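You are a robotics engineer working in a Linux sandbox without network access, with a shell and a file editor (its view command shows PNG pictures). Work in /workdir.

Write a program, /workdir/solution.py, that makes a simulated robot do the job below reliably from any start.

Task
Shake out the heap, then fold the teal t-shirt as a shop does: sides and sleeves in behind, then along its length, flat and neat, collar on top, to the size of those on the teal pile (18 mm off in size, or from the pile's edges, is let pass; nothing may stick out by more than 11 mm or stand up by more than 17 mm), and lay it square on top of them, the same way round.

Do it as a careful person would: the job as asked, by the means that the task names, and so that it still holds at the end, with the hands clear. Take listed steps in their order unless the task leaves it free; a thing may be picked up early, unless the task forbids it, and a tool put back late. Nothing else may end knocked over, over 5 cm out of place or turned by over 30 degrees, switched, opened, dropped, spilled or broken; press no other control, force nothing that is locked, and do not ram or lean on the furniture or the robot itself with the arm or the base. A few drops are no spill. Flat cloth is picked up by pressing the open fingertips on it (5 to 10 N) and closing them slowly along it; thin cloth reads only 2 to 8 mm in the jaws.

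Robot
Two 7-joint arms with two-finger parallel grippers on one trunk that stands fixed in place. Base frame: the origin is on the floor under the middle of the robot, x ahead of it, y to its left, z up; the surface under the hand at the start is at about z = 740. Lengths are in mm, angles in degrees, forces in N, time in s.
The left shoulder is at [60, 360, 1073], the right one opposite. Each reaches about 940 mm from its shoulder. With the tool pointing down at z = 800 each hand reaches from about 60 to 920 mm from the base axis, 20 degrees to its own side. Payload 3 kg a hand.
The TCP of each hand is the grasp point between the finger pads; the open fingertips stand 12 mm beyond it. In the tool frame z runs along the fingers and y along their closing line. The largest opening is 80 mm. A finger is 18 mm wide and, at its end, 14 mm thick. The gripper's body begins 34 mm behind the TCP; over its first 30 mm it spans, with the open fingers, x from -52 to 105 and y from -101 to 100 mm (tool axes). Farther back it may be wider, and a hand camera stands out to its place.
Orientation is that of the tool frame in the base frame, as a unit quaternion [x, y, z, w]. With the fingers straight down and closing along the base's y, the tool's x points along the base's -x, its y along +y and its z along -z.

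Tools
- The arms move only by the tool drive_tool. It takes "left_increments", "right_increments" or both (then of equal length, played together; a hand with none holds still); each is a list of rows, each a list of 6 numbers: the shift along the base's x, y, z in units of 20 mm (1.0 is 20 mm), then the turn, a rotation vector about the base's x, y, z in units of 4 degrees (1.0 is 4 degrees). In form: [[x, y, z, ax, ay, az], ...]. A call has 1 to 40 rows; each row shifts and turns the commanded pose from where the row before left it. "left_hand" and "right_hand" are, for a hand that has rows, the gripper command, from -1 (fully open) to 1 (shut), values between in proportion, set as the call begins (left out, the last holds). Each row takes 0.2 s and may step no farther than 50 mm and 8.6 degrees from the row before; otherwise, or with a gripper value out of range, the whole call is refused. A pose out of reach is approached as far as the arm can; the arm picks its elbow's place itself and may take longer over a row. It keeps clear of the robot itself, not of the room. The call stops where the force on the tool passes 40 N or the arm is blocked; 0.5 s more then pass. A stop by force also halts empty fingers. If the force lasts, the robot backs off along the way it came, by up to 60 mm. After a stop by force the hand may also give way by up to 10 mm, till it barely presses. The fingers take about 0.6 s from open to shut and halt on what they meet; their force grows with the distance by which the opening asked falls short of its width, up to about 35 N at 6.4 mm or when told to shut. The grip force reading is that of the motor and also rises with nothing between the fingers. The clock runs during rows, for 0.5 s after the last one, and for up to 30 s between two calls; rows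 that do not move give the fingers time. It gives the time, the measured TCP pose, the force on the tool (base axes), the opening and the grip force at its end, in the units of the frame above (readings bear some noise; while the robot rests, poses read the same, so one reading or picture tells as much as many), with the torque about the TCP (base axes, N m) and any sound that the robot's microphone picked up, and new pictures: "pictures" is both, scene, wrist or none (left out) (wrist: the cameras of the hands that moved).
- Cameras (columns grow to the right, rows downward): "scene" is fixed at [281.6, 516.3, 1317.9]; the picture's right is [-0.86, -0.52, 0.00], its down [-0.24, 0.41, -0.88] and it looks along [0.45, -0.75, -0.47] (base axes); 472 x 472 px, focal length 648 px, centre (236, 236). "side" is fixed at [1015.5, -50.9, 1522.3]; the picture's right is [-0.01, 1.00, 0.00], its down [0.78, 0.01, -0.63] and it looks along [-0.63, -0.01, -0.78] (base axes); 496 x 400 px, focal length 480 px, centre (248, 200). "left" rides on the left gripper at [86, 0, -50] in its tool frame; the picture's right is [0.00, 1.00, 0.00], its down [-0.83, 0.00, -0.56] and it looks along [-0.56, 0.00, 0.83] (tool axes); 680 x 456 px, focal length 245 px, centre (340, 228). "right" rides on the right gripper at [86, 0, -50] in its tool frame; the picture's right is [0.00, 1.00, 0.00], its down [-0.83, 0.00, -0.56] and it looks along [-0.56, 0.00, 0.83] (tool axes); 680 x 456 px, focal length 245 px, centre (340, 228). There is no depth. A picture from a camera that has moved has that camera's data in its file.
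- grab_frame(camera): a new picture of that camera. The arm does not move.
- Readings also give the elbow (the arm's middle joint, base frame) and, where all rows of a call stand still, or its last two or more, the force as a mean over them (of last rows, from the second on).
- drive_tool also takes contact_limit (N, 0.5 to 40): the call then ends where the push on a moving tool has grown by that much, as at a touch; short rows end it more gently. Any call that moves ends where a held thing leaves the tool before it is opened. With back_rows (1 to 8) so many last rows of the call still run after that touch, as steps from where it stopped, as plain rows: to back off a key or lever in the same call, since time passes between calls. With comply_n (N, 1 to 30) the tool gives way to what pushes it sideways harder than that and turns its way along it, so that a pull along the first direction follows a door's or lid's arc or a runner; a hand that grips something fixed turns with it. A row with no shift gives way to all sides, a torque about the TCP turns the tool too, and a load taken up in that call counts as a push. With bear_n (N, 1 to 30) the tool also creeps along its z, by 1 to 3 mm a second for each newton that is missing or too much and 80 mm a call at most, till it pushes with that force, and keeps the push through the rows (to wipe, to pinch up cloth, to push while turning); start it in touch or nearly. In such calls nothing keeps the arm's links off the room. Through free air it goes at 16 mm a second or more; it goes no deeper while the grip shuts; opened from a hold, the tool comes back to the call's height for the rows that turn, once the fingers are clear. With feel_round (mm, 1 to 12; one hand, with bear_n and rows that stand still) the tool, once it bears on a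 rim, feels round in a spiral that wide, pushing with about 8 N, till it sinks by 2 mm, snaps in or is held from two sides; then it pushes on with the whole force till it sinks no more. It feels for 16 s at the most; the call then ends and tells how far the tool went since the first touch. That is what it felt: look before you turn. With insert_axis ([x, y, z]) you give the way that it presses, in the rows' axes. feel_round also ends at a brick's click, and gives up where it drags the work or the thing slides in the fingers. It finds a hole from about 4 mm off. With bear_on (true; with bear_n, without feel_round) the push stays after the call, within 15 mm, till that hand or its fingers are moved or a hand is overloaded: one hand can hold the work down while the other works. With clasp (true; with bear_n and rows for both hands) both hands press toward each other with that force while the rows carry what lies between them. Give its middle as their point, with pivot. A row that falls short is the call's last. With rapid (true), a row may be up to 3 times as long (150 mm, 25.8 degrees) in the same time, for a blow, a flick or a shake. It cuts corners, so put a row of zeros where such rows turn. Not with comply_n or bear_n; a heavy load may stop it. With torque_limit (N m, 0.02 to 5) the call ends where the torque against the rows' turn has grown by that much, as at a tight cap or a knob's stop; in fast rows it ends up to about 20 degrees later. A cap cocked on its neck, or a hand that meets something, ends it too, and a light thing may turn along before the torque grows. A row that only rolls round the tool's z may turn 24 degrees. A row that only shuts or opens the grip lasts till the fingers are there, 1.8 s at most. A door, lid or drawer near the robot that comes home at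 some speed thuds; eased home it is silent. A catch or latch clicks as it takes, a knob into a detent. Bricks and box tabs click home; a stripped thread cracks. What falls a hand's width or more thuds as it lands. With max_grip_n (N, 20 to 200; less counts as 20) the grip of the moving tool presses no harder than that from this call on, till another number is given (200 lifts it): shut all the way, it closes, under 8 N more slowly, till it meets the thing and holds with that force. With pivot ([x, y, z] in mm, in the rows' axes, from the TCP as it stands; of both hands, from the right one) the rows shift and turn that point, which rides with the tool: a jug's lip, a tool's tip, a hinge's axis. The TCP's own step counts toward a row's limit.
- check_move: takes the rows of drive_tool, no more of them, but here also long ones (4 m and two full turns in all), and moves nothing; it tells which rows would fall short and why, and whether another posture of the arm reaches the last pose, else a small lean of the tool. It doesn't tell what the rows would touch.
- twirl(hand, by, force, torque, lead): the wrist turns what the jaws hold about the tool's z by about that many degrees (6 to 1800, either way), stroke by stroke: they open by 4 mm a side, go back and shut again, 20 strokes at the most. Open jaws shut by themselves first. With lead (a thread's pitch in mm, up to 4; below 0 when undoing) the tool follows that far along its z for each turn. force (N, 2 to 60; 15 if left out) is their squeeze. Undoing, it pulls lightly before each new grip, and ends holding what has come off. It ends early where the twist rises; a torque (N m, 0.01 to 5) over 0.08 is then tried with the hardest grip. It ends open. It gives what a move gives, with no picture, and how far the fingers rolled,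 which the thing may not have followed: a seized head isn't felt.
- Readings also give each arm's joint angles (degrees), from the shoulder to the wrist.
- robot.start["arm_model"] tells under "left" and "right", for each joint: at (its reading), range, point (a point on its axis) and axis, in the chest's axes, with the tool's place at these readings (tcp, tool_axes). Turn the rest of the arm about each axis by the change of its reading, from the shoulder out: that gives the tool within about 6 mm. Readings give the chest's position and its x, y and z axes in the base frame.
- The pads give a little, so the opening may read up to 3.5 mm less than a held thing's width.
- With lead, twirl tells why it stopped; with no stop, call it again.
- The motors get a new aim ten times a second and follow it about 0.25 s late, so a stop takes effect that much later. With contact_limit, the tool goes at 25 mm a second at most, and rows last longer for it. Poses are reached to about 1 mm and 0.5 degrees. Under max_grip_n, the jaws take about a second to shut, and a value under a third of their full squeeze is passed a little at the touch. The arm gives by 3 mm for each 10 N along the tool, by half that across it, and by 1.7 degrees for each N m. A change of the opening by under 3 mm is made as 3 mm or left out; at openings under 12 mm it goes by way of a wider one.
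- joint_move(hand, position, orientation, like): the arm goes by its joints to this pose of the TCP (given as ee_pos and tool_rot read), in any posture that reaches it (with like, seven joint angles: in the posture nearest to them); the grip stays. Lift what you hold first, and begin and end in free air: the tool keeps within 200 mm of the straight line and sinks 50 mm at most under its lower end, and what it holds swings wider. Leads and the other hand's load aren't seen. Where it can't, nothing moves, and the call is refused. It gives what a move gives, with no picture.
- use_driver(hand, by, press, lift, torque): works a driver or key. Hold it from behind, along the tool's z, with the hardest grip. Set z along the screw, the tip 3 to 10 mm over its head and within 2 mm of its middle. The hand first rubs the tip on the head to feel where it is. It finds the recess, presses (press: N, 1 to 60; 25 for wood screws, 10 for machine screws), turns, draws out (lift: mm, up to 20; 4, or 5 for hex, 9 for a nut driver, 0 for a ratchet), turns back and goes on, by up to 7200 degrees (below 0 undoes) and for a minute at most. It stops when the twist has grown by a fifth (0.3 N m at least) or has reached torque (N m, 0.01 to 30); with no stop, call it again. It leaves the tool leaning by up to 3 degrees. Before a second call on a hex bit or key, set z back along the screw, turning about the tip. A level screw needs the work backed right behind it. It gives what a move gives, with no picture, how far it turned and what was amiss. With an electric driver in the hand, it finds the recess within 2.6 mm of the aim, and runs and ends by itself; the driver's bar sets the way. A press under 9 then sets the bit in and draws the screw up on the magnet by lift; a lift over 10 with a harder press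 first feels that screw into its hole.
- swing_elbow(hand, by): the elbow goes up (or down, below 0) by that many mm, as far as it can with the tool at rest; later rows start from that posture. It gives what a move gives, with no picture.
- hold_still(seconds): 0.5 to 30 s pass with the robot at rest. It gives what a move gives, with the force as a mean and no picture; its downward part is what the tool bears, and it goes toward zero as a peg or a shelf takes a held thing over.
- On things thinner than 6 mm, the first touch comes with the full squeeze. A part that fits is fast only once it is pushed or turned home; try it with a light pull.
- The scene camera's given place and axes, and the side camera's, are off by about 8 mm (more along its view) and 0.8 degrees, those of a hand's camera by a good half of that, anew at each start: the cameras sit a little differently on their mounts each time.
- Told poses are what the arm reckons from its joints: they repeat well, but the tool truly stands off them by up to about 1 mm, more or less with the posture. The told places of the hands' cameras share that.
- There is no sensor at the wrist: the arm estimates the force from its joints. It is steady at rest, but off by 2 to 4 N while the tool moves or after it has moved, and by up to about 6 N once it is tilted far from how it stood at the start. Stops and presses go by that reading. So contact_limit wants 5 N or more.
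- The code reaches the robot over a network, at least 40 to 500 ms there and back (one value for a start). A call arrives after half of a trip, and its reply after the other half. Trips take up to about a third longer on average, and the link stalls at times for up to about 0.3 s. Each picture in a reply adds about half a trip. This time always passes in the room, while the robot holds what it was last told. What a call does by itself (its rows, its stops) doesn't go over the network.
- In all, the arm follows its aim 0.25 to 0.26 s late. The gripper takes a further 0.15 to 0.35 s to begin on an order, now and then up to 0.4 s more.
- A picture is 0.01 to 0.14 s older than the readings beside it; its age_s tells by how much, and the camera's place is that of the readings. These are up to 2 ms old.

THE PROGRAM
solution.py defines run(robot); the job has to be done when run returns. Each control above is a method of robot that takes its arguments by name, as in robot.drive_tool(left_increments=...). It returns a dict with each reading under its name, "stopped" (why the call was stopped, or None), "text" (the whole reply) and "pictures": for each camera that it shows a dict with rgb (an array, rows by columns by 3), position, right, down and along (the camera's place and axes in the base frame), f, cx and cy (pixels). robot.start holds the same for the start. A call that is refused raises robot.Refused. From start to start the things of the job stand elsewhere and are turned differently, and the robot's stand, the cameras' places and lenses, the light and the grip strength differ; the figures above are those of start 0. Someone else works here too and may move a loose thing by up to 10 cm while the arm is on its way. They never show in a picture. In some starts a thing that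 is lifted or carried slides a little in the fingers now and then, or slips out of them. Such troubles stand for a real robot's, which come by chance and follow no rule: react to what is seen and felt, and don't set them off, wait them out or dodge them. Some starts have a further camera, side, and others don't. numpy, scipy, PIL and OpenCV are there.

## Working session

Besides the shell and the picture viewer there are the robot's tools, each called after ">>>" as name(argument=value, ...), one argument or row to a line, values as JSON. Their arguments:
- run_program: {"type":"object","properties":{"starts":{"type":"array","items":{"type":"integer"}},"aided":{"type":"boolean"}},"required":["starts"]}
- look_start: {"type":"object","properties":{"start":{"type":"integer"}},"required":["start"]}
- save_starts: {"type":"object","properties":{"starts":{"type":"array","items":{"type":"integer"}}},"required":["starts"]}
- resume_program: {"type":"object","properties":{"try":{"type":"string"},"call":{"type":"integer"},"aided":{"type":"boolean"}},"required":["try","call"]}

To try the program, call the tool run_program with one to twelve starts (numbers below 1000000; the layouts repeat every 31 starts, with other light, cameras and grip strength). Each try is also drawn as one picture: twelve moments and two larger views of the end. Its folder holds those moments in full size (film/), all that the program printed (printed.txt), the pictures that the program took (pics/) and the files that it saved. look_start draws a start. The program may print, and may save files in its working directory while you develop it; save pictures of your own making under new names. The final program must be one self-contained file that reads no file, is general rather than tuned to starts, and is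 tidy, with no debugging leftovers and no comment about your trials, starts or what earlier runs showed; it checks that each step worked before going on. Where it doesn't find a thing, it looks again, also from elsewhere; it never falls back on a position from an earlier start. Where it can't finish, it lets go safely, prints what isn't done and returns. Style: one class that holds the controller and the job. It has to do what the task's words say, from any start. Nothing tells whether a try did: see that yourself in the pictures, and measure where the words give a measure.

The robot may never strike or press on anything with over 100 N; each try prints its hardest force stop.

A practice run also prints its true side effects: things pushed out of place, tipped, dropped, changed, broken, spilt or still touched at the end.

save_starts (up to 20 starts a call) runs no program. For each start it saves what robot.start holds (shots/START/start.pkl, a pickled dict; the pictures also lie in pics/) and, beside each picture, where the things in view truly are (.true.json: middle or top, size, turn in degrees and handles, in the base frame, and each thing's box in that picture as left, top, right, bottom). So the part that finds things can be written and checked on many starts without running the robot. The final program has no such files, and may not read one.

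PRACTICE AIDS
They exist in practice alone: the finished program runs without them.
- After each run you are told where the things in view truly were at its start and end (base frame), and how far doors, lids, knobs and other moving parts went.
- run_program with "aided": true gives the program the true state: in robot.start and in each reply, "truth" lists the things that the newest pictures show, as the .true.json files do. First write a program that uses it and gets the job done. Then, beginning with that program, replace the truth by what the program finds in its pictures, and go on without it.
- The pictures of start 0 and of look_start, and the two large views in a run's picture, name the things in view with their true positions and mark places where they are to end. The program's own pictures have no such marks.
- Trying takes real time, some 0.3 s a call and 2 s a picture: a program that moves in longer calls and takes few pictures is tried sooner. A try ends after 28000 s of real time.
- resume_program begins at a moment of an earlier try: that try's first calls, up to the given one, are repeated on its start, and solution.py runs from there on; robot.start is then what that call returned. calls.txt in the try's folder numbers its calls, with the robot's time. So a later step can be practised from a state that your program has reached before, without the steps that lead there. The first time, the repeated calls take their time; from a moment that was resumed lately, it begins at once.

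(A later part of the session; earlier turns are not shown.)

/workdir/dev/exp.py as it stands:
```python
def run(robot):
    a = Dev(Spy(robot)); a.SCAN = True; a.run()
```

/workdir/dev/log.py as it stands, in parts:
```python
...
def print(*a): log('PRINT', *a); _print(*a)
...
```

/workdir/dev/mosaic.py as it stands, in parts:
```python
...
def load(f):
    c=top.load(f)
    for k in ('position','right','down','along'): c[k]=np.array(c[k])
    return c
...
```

View /tmp/m.png

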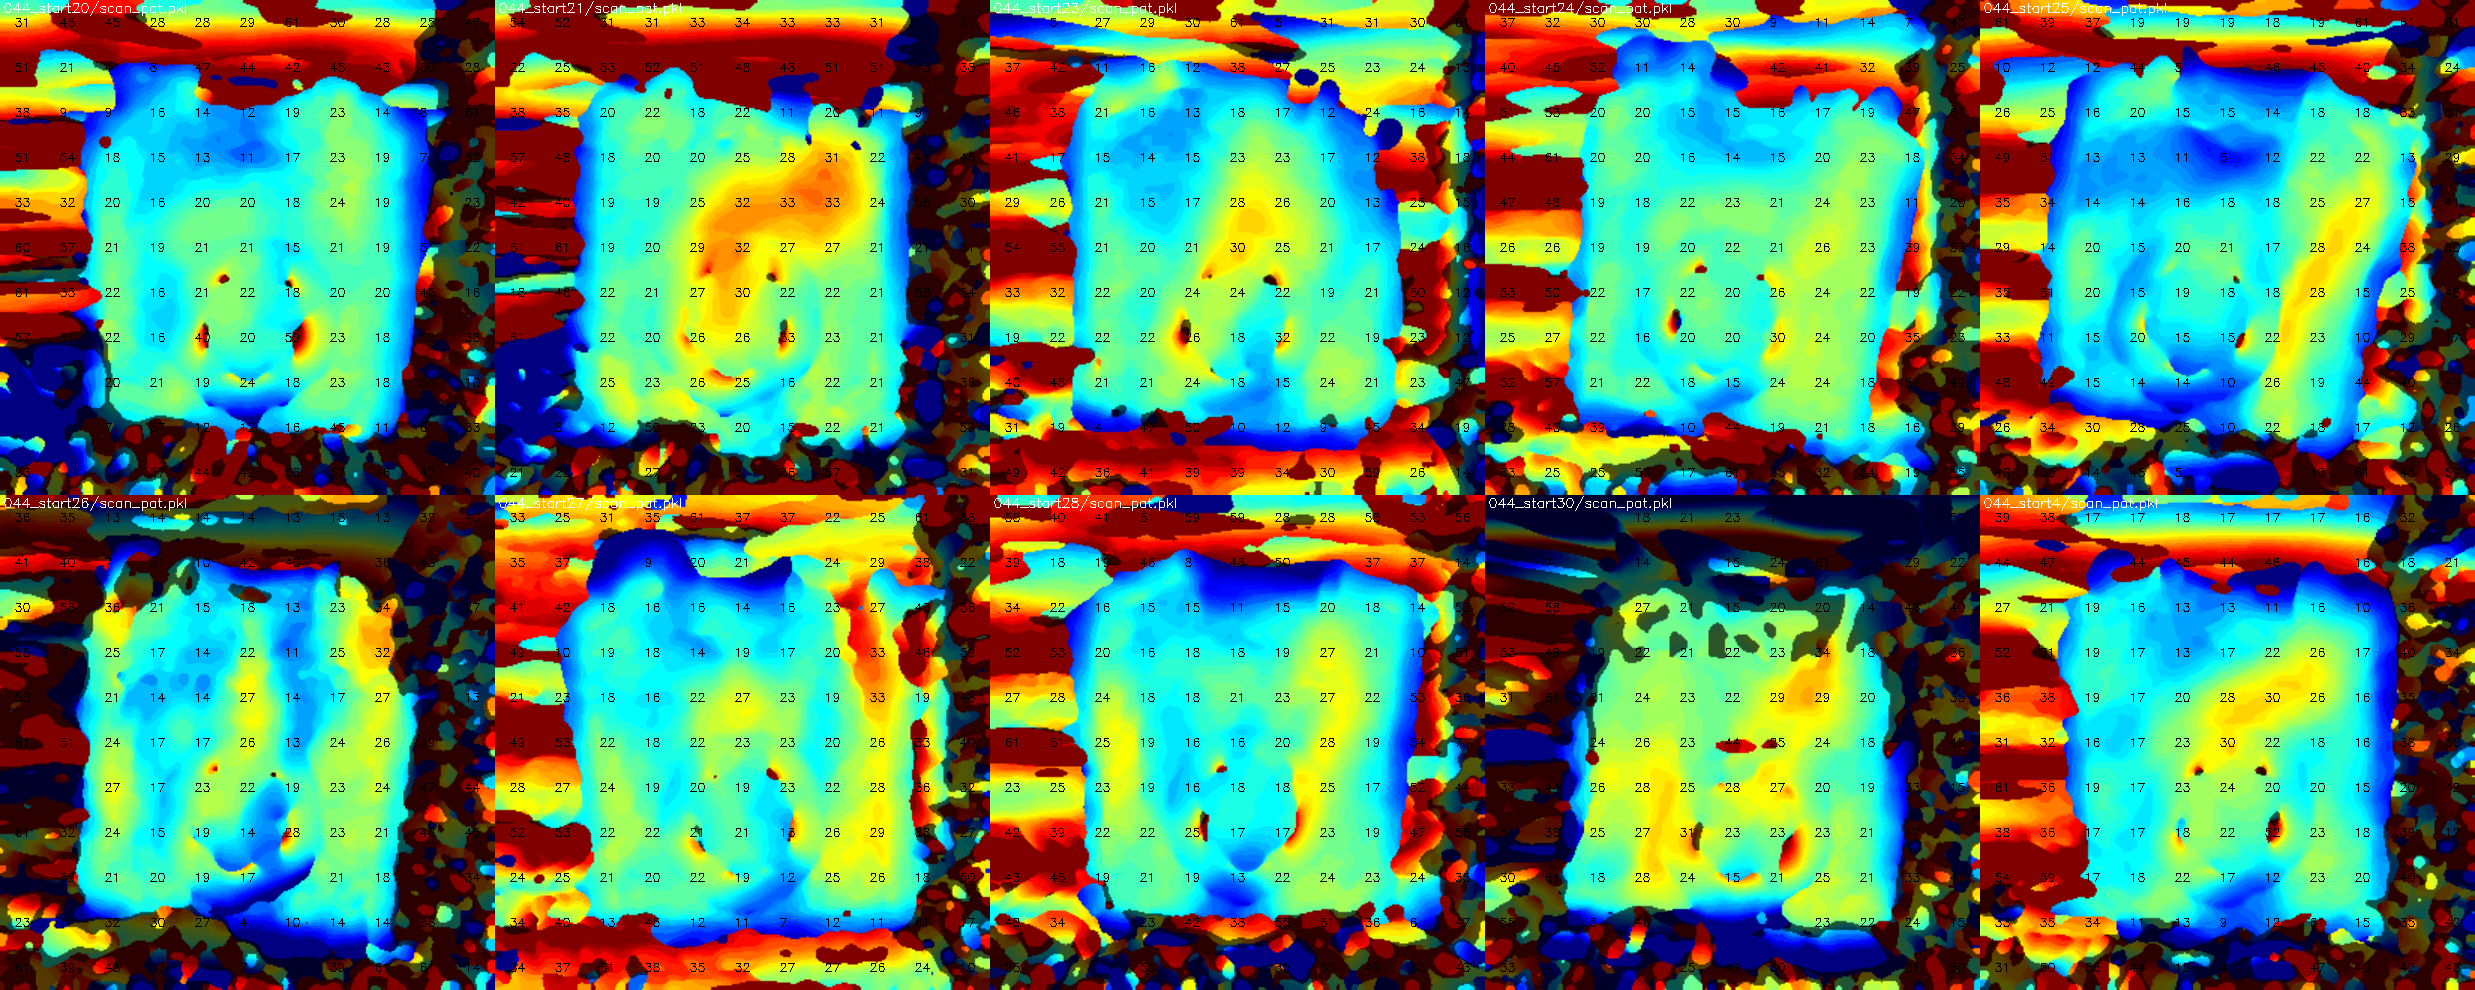

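```bash
cd /workdir && for f in $(grep -l 'at its end' runs/03[0-9]_*/log.txt runs/04*/log.txt); do echo "== $f"; grep -B1 'at its end' $f | cut -c1-220 | head -6; done 2>/dev/null | head -120; python3 -c "
import pickle
S=pickle.load(open('shots/0/start.pkl','rb')); print(S['arm_model']['left'])"; cat dev/dry.py
```

```text
== runs/034_start0/log.txt
#35 pinch/pinch r6 t=78.6 (2.0/24) r:[604, 108, 932] F[0, -2, -2] w64.0
     ! right hand out of reach, approached as far as the arm can: row 2 (row 2: joint 1 at its end (1 is at the shoulder); short by 79.0 mm and 4.0 degrees)
#36 pinch/pinch r3 t=79.5 (0.9/10) r:[606, 107, 931] F[0, -2, -2] w64.0
     ! right hand out of reach, approached as far as the arm can: row 1 (row 1: joint 1 at its end (1 is at the shoulder); short by 82.0 mm and 4.0 degrees)
--
#59 pinch/pinch r7 t=142.3 (2.2/17) r:[605, 110, 916] F[0, -2, -1] w64.0
== runs/034_start13/log.txt
#81 withdraw/fold_onto_pile r3 t=203.6 (1.6/13) r:[482, -442, 923] F[0, 0, 0] w44.3
     ! right hand out of reach, approached as far as the arm can: row 3 (row 3: joint 6, 7 at its end (1 is at the shoulder); short by 8.0 mm and 0.0 degrees)
== runs/034_start19/log.txt
   joints ([6, 27, 20, 142, -38, 15, 60], [269, 308, 1319]) ([86, -81, -70, 136, -69, 97, -85], [115, -672, 1151]) 0 0
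#58 reaches/take_middle check_move right hand would fall short: row 2, 3 (row 2: joint 1 at its end (1 is at the shoulder); short by 45.0 mm and 4.0 degrees; no clear posture reaches the last pos
== runs/034_start35/log.txt
#64 fold_onto_pile/attempt r32 t=159.0 (4.4/54) l:[423, 202, 945] F[1, 1, 0] w6.6 r:[562, 180, 972] F[-1, 1, -1] w6.6
     ! left hand out of reach, approached as far as the arm can: row 7 (row 7: joint 6, 7 at its end (1 is at the shoulder); short by 31.0 mm and 2.0 degrees)
#65 fold_onto_pile/attempt r29 t=161.2 (2.2/26) l:[444, 181, 1034] F[3, 1, 0] w6.6 r:[567, 148, 1035] F[0, 2, -2] w6.6
     ! left hand out of reach, approached as far as the arm can: row 7 (row 7: joint 6, 7 at its end (1 is at the shoulder); short by 4.0 mm and 2.0 degrees)
#66 fold_onto_pile/attempt r24 t=162.7 (1.5/16) l:[456, 173, 1044] F[3, 1, 0] w6.6 r:[566, 113, 1050] F[0, 0, -1] w6.6
     ! left hand out of reach, approached as far as the arm can: row 4 (row 4: joint 6, 7 at its end (1 is at the shoulder); short by 6.0 mm and 3.0 degrees)
== runs/034_start6/log.txt
#36 pinch/pinch r6 t=82.7 (1.9/18) r:[509, 117, 904] F[0, 0, 1] w64.1
     ! right hand out of reach, approached as far as the arm can: row 2 (row 2: joint 1 at its end (1 is at the shoulder); short by 19.0 mm and 7.0 degrees)
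#37 pinch/pinch r3 t=83.6 (0.9/8) r:[510, 116, 904] F[0, 0, 1] w64.1
     ! right hand out of reach, approached as far as the arm can: row 1 (row 1: joint 1 at its end (1 is at the shoulder); short by 36.0 mm and 14.0 degrees)
--
#67 lay_diagonal/shake_out r16 t=159.7 (2.7/22) l:[823, 363, 1090] F[1, -1, 0] w3.4 r:[789, -127, 1101] F[1, 0, -1] w4.1
== runs/035_start13/log.txt
#33 look/see_pile r4 t=65.5 (1.8/2) l:[500, 400, 1020] F[2, -1, -1] w80.0 r:[663, -308, 1020] F[-1, 0, -2] w80.0
     ! right hand out of reach, approached as far as the arm can: row 2 (row 2: joint 5, 6 at its end (1 is at the shoulder); short by 19.0 mm and 0.0 degrees)
== runs/035_start137/log.txt
#16 look/see_pile r4 t=29.0 (1.9/3) l:[500, 400, 1020] F[-1, 0, 0] w80.0 r:[664, -306, 1020] F[1, 2, 1] w80.0
     ! right hand out of reach, approached as far as the arm can: row 2 (row 2: joint 5, 6 at its end (1 is at the shoulder); short by 19.0 mm and 1.0 degrees)
== runs/035_start138/log.txt
#25 _run_module_as_main r4 t=49.4 (1.6/1) r:[497, -344, 792] F[1, -1, 1] w80.0
     ! right hand out of reach, approached as far as the arm can: row 3 (row 3: joint 6 at its end (1 is at the shoulder); short by 9.0 mm and 0.0 degrees)
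--
#40 _run_module_as_main r4 t=77.1 (1.7/1) r:[472, -345, 808] F[2, -2, 2] w80.0
     ! right hand out of reach, approached as far as the arm can: row 3 (row 3: joint 6 at its end (1 is at the shoulder); short by 25.0 mm and 0.0 degrees)
--
== runs/035_start14/log.txt
#26 _run_module_as_main r4 t=47.4 (1.7/2) r:[482, -339, 798] F[1, 0, 2] w79.9
     ! right hand out of reach, approached as far as the arm can: row 3 (row 3: joint 6 at its end (1 is at the shoulder); short by 18.0 mm and 0.0 degrees)
== runs/035_start44/log.txt
#47 look/see_pile r4 t=109.5 (1.5/2) l:[500, 400, 1020] F[1, -1, 0] w79.9 r:[634, -316, 918] F[0, -1, -1] w79.9
     ! right hand out of reach, approached as far as the arm can: row 1 (row 1: joint 1, 3 at its end (1 is at the shoulder); short by 35.0 mm and 1.0 degrees)
== runs/035_start45/log.txt
#22 _run_module_as_main r4 t=49.2 (1.6/1) r:[489, -341, 790] F[3, 0, 0] w79.9
     ! right hand out of reach, approached as far as the arm can: row 3 (row 3: joint 1, 3, 6 at its end (1 is at the shoulder); short by 10.0 mm and 1.0 degrees)
== runs/035_start76/log.txt
#44 _run_module_as_main r4 t=97.6 (1.1/1) r:[534, -342, 838] F[-2, -2, 0] w80.0
     ! right hand out of reach, approached as far as the arm can: row 1 (row 1: joint 6 at its end (1 is at the shoulder); short by 7.0 mm and 0.0 degrees)
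#45 _run_module_as_main r9 t=98.6 (1.0/1) r:[545, -342, 826] F[-2, -1, 2] w80.0
     ! right hand out of reach, approached as far as the arm can: row 2 (row 2: joint 6 at its end (1 is at the shoulder); short by 6.0 mm and 0.0 degrees)
#46 _run_module_as_main r8 t=99.6 (1.0/1) r:[554, -342, 815] F[-2, -2, 2] w80.0
     ! right hand out of reach, approached as far as the arm can: row 2 (row 2: joint 6 at its end (1 is at the shoulder); short by 8.0 mm and 0.0 degrees)
== runs/036_start112/log.txt
#35 fold_onto_pile/_run_module_as_main r32 t=81.0 (5.1/3) l:[479, 72, 1045] F[1, 1, 2] w4.1 r:[591, 12, 1050] F[-2, 1, 0] w2.2
     ! left hand out of reach, approached as far as the arm can: row 12 (row 12: joint 5, 6 at its end (1 is at the shoulder); short by 8.0 mm and 4.0 degrees)
#36 fold_onto_pile/_run_module_as_main r21 t=81.8 (0.8/1) l:[483, 70, 1050] F[1, 0, 2] w4.1 r:[592, 2, 1053] F[0, 0, 0] w2.2
     ! left hand out of reach, approached as far as the arm can: row 1 (row 1: joint 5, 6 at its end (1 is at the shoulder); short by 6.0 mm and 3.0 degrees)
#37 fold_onto_pile/_run_module_as_main r21 t=83.4 (1.6/1) l:[507, 53, 1056] F[1, 1, 2] w4.1 r:[595, -42, 1056] F[-1, 2, 0] w2.2
     ! left hand out of reach, approached as far as the arm can: row 4 (row 4: joint 5, 6 at its end (1 is at the shoulder); short by 13.0 mm and 6.0 degrees)
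== runs/036_start37/log.txt
#56 fold_onto_pile/_run_module_as_main r32 t=129.4 (5.4/3) l:[474, 70, 1048] F[-1, -2, -1] w3.2 r:[583, 11, 1049] F[1, 0, 0] w2.9
     ! left hand out of reach, approached as far as the arm can: row 12 (row 12: joint 5, 6 at its end (1 is at the shoulder); short by 6.0 mm and 5.0 degrees)
#57 fold_onto_pile/_run_module_as_main r21 t=130.3 (0.9/1) l:[476, 69, 1051] F[0, -1, -1] w3.2 r:[582, 1, 1052] F[0, 0, -1] w2.9
     ! left hand out of reach, approached as far as the arm can: row 1 (row 1: joint 5, 6 at its end (1 is at the shoulder); short by 5.0 mm and 2.0 degrees)
#58 fold_onto_pile/_run_module_as_main r21 t=131.9 (1.6/1) l:[496, 49, 1057] F[-1, -1, -1] w3.2 r:[581, -45, 1057] F[0, 0, -1] w2.9
     ! left hand out of reach, approached as far as the arm can: row 4 (row 4: joint 5, 6 at its end (1 is at the shoulder); short by 9.0 mm and 4.0 degrees)
== runs/039_start13/log.txt
#89 push_pile_back/succeeds r5 t=231.7 (1.8/3) r:[462, -290, 781] F[0, -2, 0] w80.0
     ! right hand out of reach, approached as far as the arm can: row 5 (row 5: joint 6 at its end (1 is at the shoulder); short by 22.0 mm and 0.0 degrees)
#90 push_pile_back/succeeds r5 t=232.8 (1.1/1) r:[456, -289, 782] F[0, -1, 0] w80.0
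     ! right hand out of reach, approached as far as the arm can: row 1 (row 1: joint 6 at its end (1 is at the shoulder); short by 24.0 mm and 0.0 degrees)
== runs/039_start14/log.txt
#88 push_pile_back/succeeds r5 t=211.9 (2.0/1) r:[464, -338, 810] F[0, -1, 1] w79.9
     ! right hand out of reach, approached as far as the arm can: row 3 (row 3: joint 6 at its end (1 is at the shoulder); short by 10.0 mm and 0.0 degrees)
#89 push_pile_back/succeeds r5 t=212.7 (0.8/1) r:[445, -339, 810] F[0, -1, 2] w79.9
     ! right hand out of reach, approached as far as the arm can: row 1 (row 1: joint 6 at its end (1 is at the shoulder); short by 11.0 mm and 0.0 degrees)
== runs/040_start11/log.txt
#28 push_pile_back/succeeds r4 t=57.1 (1.7/2) r:[486, -249, 780] F[1, 0, -2] w79.9
     ! right hand out of reach, approached as far as the arm can: row 4 (row 4: joint 6 at its end (1 is at the shoulder); short by 21.0 mm and 0.0 degrees)
#29 push_pile_back/succeeds r5 t=58.2 (1.1/1) r:[482, -250, 781] F[1, -1, -1] w79.9
     ! right hand out of reach, approached as far as the arm can: row 1 (row 1: joint 6 at its end (1 is at the shoulder); short by 26.0 mm and 0.0 degrees)
--
#51 push_pile_back/succeeds r5 t=111.0 (1.3/1) r:[419, -244, 834] F[2, 0, -1] w79.9
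== runs/040_start14/log.txt
#32 push_pile_back/succeeds r4 t=54.2 (1.0/1) r:[458, -341, 823] F[0, -1, 2] w79.9
     ! right hand out of reach, approached as far as the arm can: row 2 (row 2: joint 6 at its end (1 is at the shoulder); short by 14.0 mm and 0.0 degrees)
== runs/040_start2/log.txt
#14 push_pile_back/succeeds r4 t=25.2 (1.3/1) r:[457, -304, 817] F[0, 1, 1] w79.9
     ! right hand out of reach, approached as far as the arm can: row 2 (row 2: joint 6 at its end (1 is at the shoulder); short by 8.0 mm and 0.0 degrees)
== runs/040_start37/log.txt
#30 push_pile_back/succeeds r7 t=58.0 (1.6/1) r:[297, -357, 823] F[0, 0, 1] w80.0
     ! right hand out of reach, approached as far as the arm can: row 3 (row 3: joint 4 at its end (1 is at the shoulder); short by 7.0 mm and 3.0 degrees)
#31 push_pile_back/succeeds r9 t=59.0 (1.0/1) r:[297, -357, 823] F[0, 0, 1] w80.0
     ! right hand out of reach, approached as far as the arm can: row 1 (row 1: joint 4 at its end (1 is at the shoulder); short by 6.0 mm and 8.0 degrees)
--
#38 push_pile_back/succeeds r9 t=74.5 (1.8/1) r:[279, -354, 829] F[0, 1, 0] w80.0
== runs/040_start6/log.txt
#32 push_pile_back/succeeds r9 t=62.4 (0.9/1) r:[302, -357, 821] F[2, 0, -1] w79.9
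     ! right hand out of reach, approached as far as the arm can: row 1 (row 1: joint 4 at its end (1 is at the shoulder); short by 6.0 mm and 7.0 degrees)
#33 look/see_pile r5 t=63.2 (0.8/2) l:[500, 400, 1020] F[-1, -1, 1] w79.9 r:[302, -357, 822] F[2, 0, 0] w79.9
     ! right hand out of reach, approached as far as the arm can: row 1 (row 1: joint 4 at its end (1 is at the shoulder); short by 82.0 mm and 3.0 degrees)
--
#39 push_pile_back/succeeds r9 t=76.8 (1.7/2) r:[284, -354, 832] F[1, -1, -1] w79.9
== runs/040_start68/log.txt
#31 push_pile_back/succeeds r9 t=68.7 (1.1/1) r:[301, -356, 821] F[-1, 0, 0] w80.0
     ! right hand out of reach, approached as far as the arm can: row 1 (row 1: joint 4 at its end (1 is at the shoulder); short by 6.0 mm and 8.0 degrees)
#32 look/see_pile r5 t=69.8 (1.1/2) l:[500, 400, 1020] F[-1, 0, -1] w80.0 r:[301, -356, 821] F[-1, 0, 0] w80.0
     ! right hand out of reach, approached as far as the arm can: row 1 (row 1: joint 4 at its end (1 is at the shoulder); short by 83.0 mm and 3.0 degrees)
== runs/040_start99/log.txt
#56 push_pile_back/succeeds r7 t=88.5 (1.4/1) r:[303, -362, 819] F[-1, 0, -1] w79.9
     ! right hand out of reach, approached as far as the arm can: row 3 (row 3: joint 4 at its end (1 is at the shoulder); short by 4.0 mm and 2.0 degrees)
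#57 push_pile_back/succeeds r9 t=89.3 (0.8/1) r:[303, -362, 820] F[0, -1, -1] w79.9
     ! right hand out of reach, approached as far as the arm can: row 1 (row 1: joint 4 at its end (1 is at the shoulder); short by 6.0 mm and 7.0 degrees)
#58 look/see_pile r5 t=90.1 (0.8/1) l:[500, 400, 1020] F[1, 1, 0] w79.9 r:[303, -362, 820] F[0, -1, -1] w79.9
     ! right hand out of reach, approached as far as the arm can: row 1 (row 1: joint 4 at its end (1 is at the shoulder); short by 83.0 mm and 4.0 degrees)
== runs/041_start14/log.txt
{'at': [11.68, 10.01, 5.18, 104.34, -0.95, 65.7, 17.25], 'range': [[-164.0, 164.0], [-99.0, 99.0], [-164.0, 164.0], [6.0, 174.0], [-164.0, 164.0], [-33.0, 179.0], [-209.0, 119.0]], 'point': [[60.0, 360.0, 0.0], [60.0, 360.0, 0.0], [113.8, 348.9, 311.2], [191.5, 325.2, 296.9], [558.7, 213.1, 214.0], [558.7, 213.1, 214.0], [642.8, 187.1, 107.0]], 'axis': [[0.0, 0.0, -1.0], [0.2024, 0.9793, 0.0], [-0.1703, 0.0352, -0.9848], [0.2887, 0.9573, -0.0157], [-0.8707, 0.2693, 0.4116], [0.2953, 0.9554, -0.0005], [0.0002, 0.0005, 1.0]], 'slides': [False, False, False, False, False, False, False], 'tcp': [642.8, 187.0, 7.0], 'tool_axes': [[-1.0, -0.0013, 0.0002], [-0.0013, 1.0, -0.0005], [-0.0002, -0.0005, -1.0]]}
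"""Dry run with a fake robot and scripted cloth, to catch plain errors."""
import sys,os,pickle,inspect,numpy as np,cv2
from scipy.spatial.transform import Rotation as R
sys.path.insert(0,'/workdir')
n=int(sys.argv[1]) if len(sys.argv)>1 else 0
os.makedirs(f'/tmp/dry_start{n}',exist_ok=True); os.chdir(f'/tmp/dry_start{n}'); open('log.txt','w')
import solution as S, dev.core as C0
class Fake:
    class Refused(Exception): pass
    def __init__(s):
        s.start=pickle.load(open('/workdir/shots/0/start.pkl','rb')); s.r=dict(s.start); s.t=0
        s.w={h:80 for h in S.HANDS}
        rng=np.random.default_rng(0)
        s.base=np.clip(np.array([205,160,105])*(1+0.5*cv2.GaussianBlur(rng.normal(size=(1600,1600)),(0,0),3)[...,None]),0,255).astype('u1')
        s.base[:,:450]=(120,120,125)
        s.set('heap')
    def set(s,k):
        right=False; frame=(660,-90,88) if right else (660,390,-88)
        im=s.base.copy(); px=lambda p:np.round(np.asarray(p)+[0,800]).astype('i4')
        f=np.array(frame,float); pile=np.array([664,-259,5.])
        def draw(f,poly,pr):
            cv2.fillPoly(im,[px(S.place(f,poly))],(60,130,135))
            if pr is not None: cv2.circle(im,tuple(int(a) for a in px(S.place(f,pr))),50,(225,220,215),-1)
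        draw(pile,S.box(220,198),(-38,0))
        if k=='heap': draw(np.array([666,30,0.]),[(-90,-60),(60,-90),(100,40),(0,80),(-60,140)],None)
        if k=='line': draw(np.array([600,40,90.]),[(0,0),(100,-50),(450,0),(100,60)],None)
        if k=='diag': draw(np.array([700,-60,120.] if right else [779,262,216.]),np.vstack([S.HALF,[(119,-266),(47,-147),(0,-51)]]),(164,0))
        if k=='flat': draw(f,C0.pattern(),(164,0))
        if k=='one': draw(f-[95,5,2],(C0.pattern(None,99) if right else C0.pattern(99)),(164,0))
        if k=='two': draw(f-[95,5,2],C0.pattern(99,99),(164,0))
        if k=='packet': draw(np.array([600,270,86.] if right else [580,200,91.]),S.box(230,205),(-40,0))
        if k=='done': draw(pile,S.box(230,205),(-40,0))
        s.im=im
    def pic(s,h):
        Rm=R.from_quat(s.r[h+'_tool_rot']); c=dict(position=np.array(s.r[h+'_ee_pos'])+Rm.apply([86,0,-50]),right=Rm.apply([0,1,0]),down=Rm.apply(S.unit([-.83,0,-.56])),along=Rm.apply(S.unit([-.56,0,.83])),f=245,cx=340,cy=228,age_s=0.05)
        u,v=np.meshgrid(np.arange(680),np.arange(456)); d=S.sight_lines(c,np.c_[u.ravel(),v.ravel()])
        p=c['position']+d*((750-c['position'][2])/np.minimum(d[:,2],-1e-3))[:,None]
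        c['rgb']=cv2.remap(s.im,p[:,0].reshape(456,680).astype('f4'),(p[:,1]+800).reshape(456,680).astype('f4'),1); return c
    def drive_tool(s,**k):
        r=s.r=dict(s.r); names=[f.function for f in inspect.stack()]; pics={}; rows=0
        lens={len(k[h+'_increments']) for h in S.HANDS if h+'_increments' in k}; assert len(lens)==1 and 1<=max(lens)<=40,lens
        for h in S.HANDS:
            if h+'_increments' not in k: assert h+'_hand' not in k,'grip without rows'; continue
            for row in k[h+'_increments']:
                m=3 if k.get('rapid') else 1
                assert np.linalg.norm(row[:3])*20<=50*m and np.linalg.norm(row[3:])*4<=8.6*m,row
                r[h+'_ee_pos']=list(np.array(r[h+'_ee_pos'])+20*np.array(row[:3])); r[h+'_tool_rot']=list((R.from_rotvec(4*np.array(row[3:]),degrees=True)*R.from_quat(r[h+'_tool_rot'])).as_quat())
                if r[h+'_ee_pos'][2]<749: print('LOW',names[2:6],r[h+'_ee_pos'])
            if h+'_hand' in k: r[h+'_width']=max(40*(1-k[h+'_hand']),3.0)
        s.t+=0.2*max(lens)+0.8
        for fn,st in (('lay_diagonal','diag'),('spread','flat'),('fold_near_side','one'),('fold_far_side','two'),('fold_onto_pile','done')):
            if 'let_go' in names and fn in names: s.set(st)
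        if 'shake' in names and 'take_tail' in names and ('right_increments' not in k or 'left_increments' not in k): s.set('line')
        if k.get('pictures','none')!='none': pics={h:s.pic(h) for h in S.HANDS if h+'_increments' in k}
        r.update(pictures=pics,stopped=None,text='',time_s=round(s.t,1)); return r
    def grab_frame(s,camera): return dict(s.r,pictures={camera:s.pic(camera)})
    def joint_move(s,hand,position,orientation,like):
        s.r=dict(s.r); s.r[hand+'_ee_pos']=position; s.r[hand+'_tool_rot']=orientation; s.r['text']=''; return s.r
    def check_move(s,**k): return dict(text='fine')
    def hold_still(s,seconds): return dict(s.r,pictures={})
S.run(Fake())
```

```bash
cd /workdir && grep -h -A0 'joints (' runs/044_start*/log.txt | awk 'NR%2==0' | cut -c1-200; grep -h -A1 'fold_onto_pile/attempt r' runs/044_start*/log.txt | grep '!' | cut -c1-200
```

```text
--
--
--
--
--
--
--
--
--
--
--
--
--
--
--
--
--
--
--
--
--
--
--
--
--
--
--
--
--
--
--
     ! left hand out of reach, approached as far as the arm can: row 12 (row 12: joint 5, 6 at its end (1 is at the shoulder); short by 11.0 mm and 6.0 degrees)
     ! left hand out of reach, approached as far as the arm can: row 1 (row 1: joint 5, 6 at its end (1 is at the shoulder); short by 8.0 mm and 4.0 degrees)
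     ! left hand out of reach, approached as far as the arm can: row 4 (row 4: joint 5, 6 at its end (1 is at the shoulder); short by 14.0 mm and 7.0 degrees)
     ! left hand out of reach, approached as far as the arm can: row 5 (row 5: joint 5, 6 at its end (1 is at the shoulder); short by 7.0 mm and 3.0 degrees)
```

```bash
cd /workdir && ls dev; tail -60 runs/036_start112/solution.py; cat dev/exp_041.py; cat dev/build.sh; cat dev/exp_forced.py
```

```text
__pycache__
arm.py
arm_014.py
arm_029.py
build.sh
chain.py
core.py
core_029.py
dry.py
exp.py
exp_014.py
exp_024.py
exp_026.py
exp_030.py
exp_031.py
exp_032.py
exp_033.py
exp_034.py
exp_036.py
exp_040.py
exp_041.py
exp_043.py
exp_forced.py
exp_full.py
hmap.py
job.py
job_008.py
job_010.py
job_012.py
job_013.py
job_014.py
job_029.py
job_034.py
job_037.py
job_039.py
job_042.py
job_043.py
kin.py
lib.py
log.py
log_043.py
main.py
mont.py
mosaic.py
multi.py
offs.py
snaps.py
t_cal.py
t_fit.py
t_hover.py
t_part.py
t_pile.py
taillen.py
tails.py
top.py
tops.py
    def shot(a, name, polys=(), pts=()):
        a.k += 1; snap(a, f'{a.k:02d}{name}', polys, pts)
    def plan(a):
        super().plan(); log('pile', a.pile, a.pile_size, 'edge', ints(a.edge), 'work', ints(a.work), 'strip', ints(a.strip))
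    def see_pile(a, *x):
        r = super().see_pile(*x)
        log('PILE', r, r and (a.pile.round(1), ints(a.pile_size)), 'drawn', int(a.drawn), [(ints(x['centre'][:2]), x['yaw']) for x in a.robot.truth or [] if x['name'].startswith('folded')])
        return r
    def pinch(a, poses, opening, *x):
        import inspect
        if inspect.stack(0)[1].function == 'take_corner' and poses['left'] is not None: a.shot('corner', [], [poses['left'][:2]])
        super().pinch(poses, opening, *x)
        if inspect.stack(0)[1].function == 'take_middle': log('   joints', *[(ints(a.read[h + '_joint angles']), ints(a.read[h + '_elbow'])) for h in HANDS], getattr(a, 'room', 0), getattr(a, 'aside', 0))
    def see_shirt(a, model, *x, **k):
        import inspect
        q = super().see_shirt(model, *x, **k); name = {'shake_out': 'diag', 'spread': 'flat', 'fold_near_side': 'one', 'take_middle': 'two'}.get(inspect.stack(0)[1].function, 'x')
        log('fit', name, round(q, 2), ints(a.frame), a.face_up); a.shot(name, [place(a.frame, model[0])], [a.aim['right'][:2]]); save(a, f'{a.k:02d}{name}')
        return q
    def pat(a):
        save(a, 'laid')
        if a.SCAN: scan(a, 'laid', a.pile, 41, 'right')
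        super().pat()
        if a.SCAN: scan(a, 'pat', a.pile, 41, 'right')
    def check_stack(a):
        try: super().check_stack()
        finally:
            if a.outline is not None:
                widths(a, a.pile); p = local(a.pile, a.outline); log('STACK', ints(p.min(0)), ints(p.max(0)), 'print', [ints(local(a.pile, m)) for _, m in a.view.prints(4000)])
            t = a.robot.truth
            if t:
                sh = [x for x in t if x['name'] == 'teal t-shirt']; pl = [x for x in t if x['name'].startswith('folded')]
                if sh: log('   TRUE corners', *[ints(local(a.pile, c[:2])) for c in sh[0]['corners']], 'hem', *[ints(local(a.pile, c[:2])) for c in sh[0]['own_corners'][:2]], 'neck', ints(local(a.pile, sh[0]['neck'][:2])), 'top', sh[0]['top_z'] - 781, 'pile', [(ints(x['centre'][:2]), x['yaw']) for x in pl])
            a.shot('stack', [place(a.pile, box(244, 215))]); save(a, f'{a.k:02d}stack')
KNOWN = {0:(450,652,-269,8),1:(245,476,-321,0),2:(450,648,-283,9),3:(340,576,-276,0),4:(348,524,-158,1),5:(455,644,-280,-10),6:(398,566,-384,-8),8:(295,545,-282,0),9:(402,633,-215,-1),10:(300,525,-174,3),11:(402,680,-226,10),12:(450,612,-330,0),13:(500,605,-313,-8),14:(450,605,-341,1),15:(360,582,-354,0),16:(450,621,-215,0),17:(450,679,-209,0),18:(348,572,-134,-1),19:(402,592,-371,9)}
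class Virtual(Dev):
    def holding(a, *h): return True
    def see_shirt(a, model, point, height, park=True):
        a.travel({'left': a.overhead('left', point, height), 'right': a.park('right')})
        a.frame = a.strip + [4, 0, 0]; a.outline = place(a.frame, trace(pattern(CREASE + 1, CREASE + 1), 1.5)[0]); a.face_up = True; return 1
    def pinch(a, poses, opening, *x):
        if not a.glide({h: [p + 90 * UP, p + 33 * UP] for h, p in poses.items()}, (90, 35), {h: 76 for h in poses}, 1, True):
            a.travel({h: p + 90 * UP for h, p in poses.items()})
        require(a.glide({h: p + 5 * UP for h, p in poses.items()}, 13), "a hand did not get to the cloth")
        a.drive({h: [[0] * 6] for h in poses}, {h: 3 for h in poses})
        if 'right' in poses: a.note = f"{a.room}/{a.aside} {ints(a.read['left_joint angles'])}"
def run(robot):
    a = Virtual(Spy(robot)); a.pile_size = np.array([222, 200.]); k = START // 31 + 6 * (START % 31 == 19)
    rng = np.random.default_rng(1)
    cases = [(n, v, 410) for n, v in KNOWN.items()] + [(n, KNOWN[n], near) for n in (1, 3, 4, 8, 10, 15, 18) for near in (372, 392)]
    while len(cases) < 72:
        e = rng.choice([250, 300, 350, 400, 450, 500]); cases.append(('r', (int(e), int(e + rng.uniform(170, 290)), int(rng.uniform(-390, -120)), int(rng.uniform(-10, 10))), 410))
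    for name, (e, x, y, h), a.NEAR in cases[k::12]:
        a.edge = np.array([e, 0, 0.]); a.pile = np.array([x, y, h], float); ShirtFolder.plan(a); a.pile[0] -= a.shortfall(0) and a.shortfall(12); a.note = ''
        try: a.fold_onto_pile(); r = 'ok'
        except (RuntimeError, robot.Refused) as t:
            r = str(t)[:60]
            for h_ in HANDS: a.glide({h_: a.moved(h_, 60)})
            try: a.withdraw(HANDS)
            except robot.Refused as t: log('refused', t)
        log('CASE', name, (e, x, y, h), a.NEAR, 'strip', ints(a.strip[:2]), a.note, r)
def run(robot):
    a = Dev(Spy(robot)); a.survey(); a.plan(); home = a.pile.copy()
    for d in (40, 85):
        d = min(d, local(a.edge, home[:2])[0] - 115)
        goal = a.pile[0] - d
        a.shortfall = lambda margin: max(0, int(a.pile[0] - goal + margin))
        log('DRAW', d, a.succeeds(a.draw_pile_near), a.pile - home)
        log('PUSH', a.succeeds(a.push_pile_back), a.pile - home, a.drawn)
cd /workdir; cat dev/main.py dev/log.py dev/exp.py > solution.py
class Forced(Dev):
    mode = 0
    def once(a, mode):
        if a.mode == mode: a.mode = 0; log('FORCED', mode); return True
    def fold_far_side(a):
        require(not a.once(2), 'forced')
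        super().fold_far_side()
    def follow(a, steps, *x, **k):
        if a.once(3):
            super().follow(steps[:3], *x, **k)
            a.drive({'left': [[0] * 6] * 3}, {'left': 40}); a.drive({'left': [[0] * 6] * 3}, {'left': 0})
            steps = steps[3:]
        super().follow(steps, *x, **k)
    def check_stack(a):
        super().check_stack()
        require(not a.once(4), 'forced')
    def shake_out(a):
        super().shake_out()
        if a.once(5): a.spread(-1); a.spread(-1); require(a.face_up, 'flip')
def run(robot):
    a = Forced(Spy(robot)); a.SCAN = True; a.TRIES = 6; a.mode = START // 31
    a.run()
```

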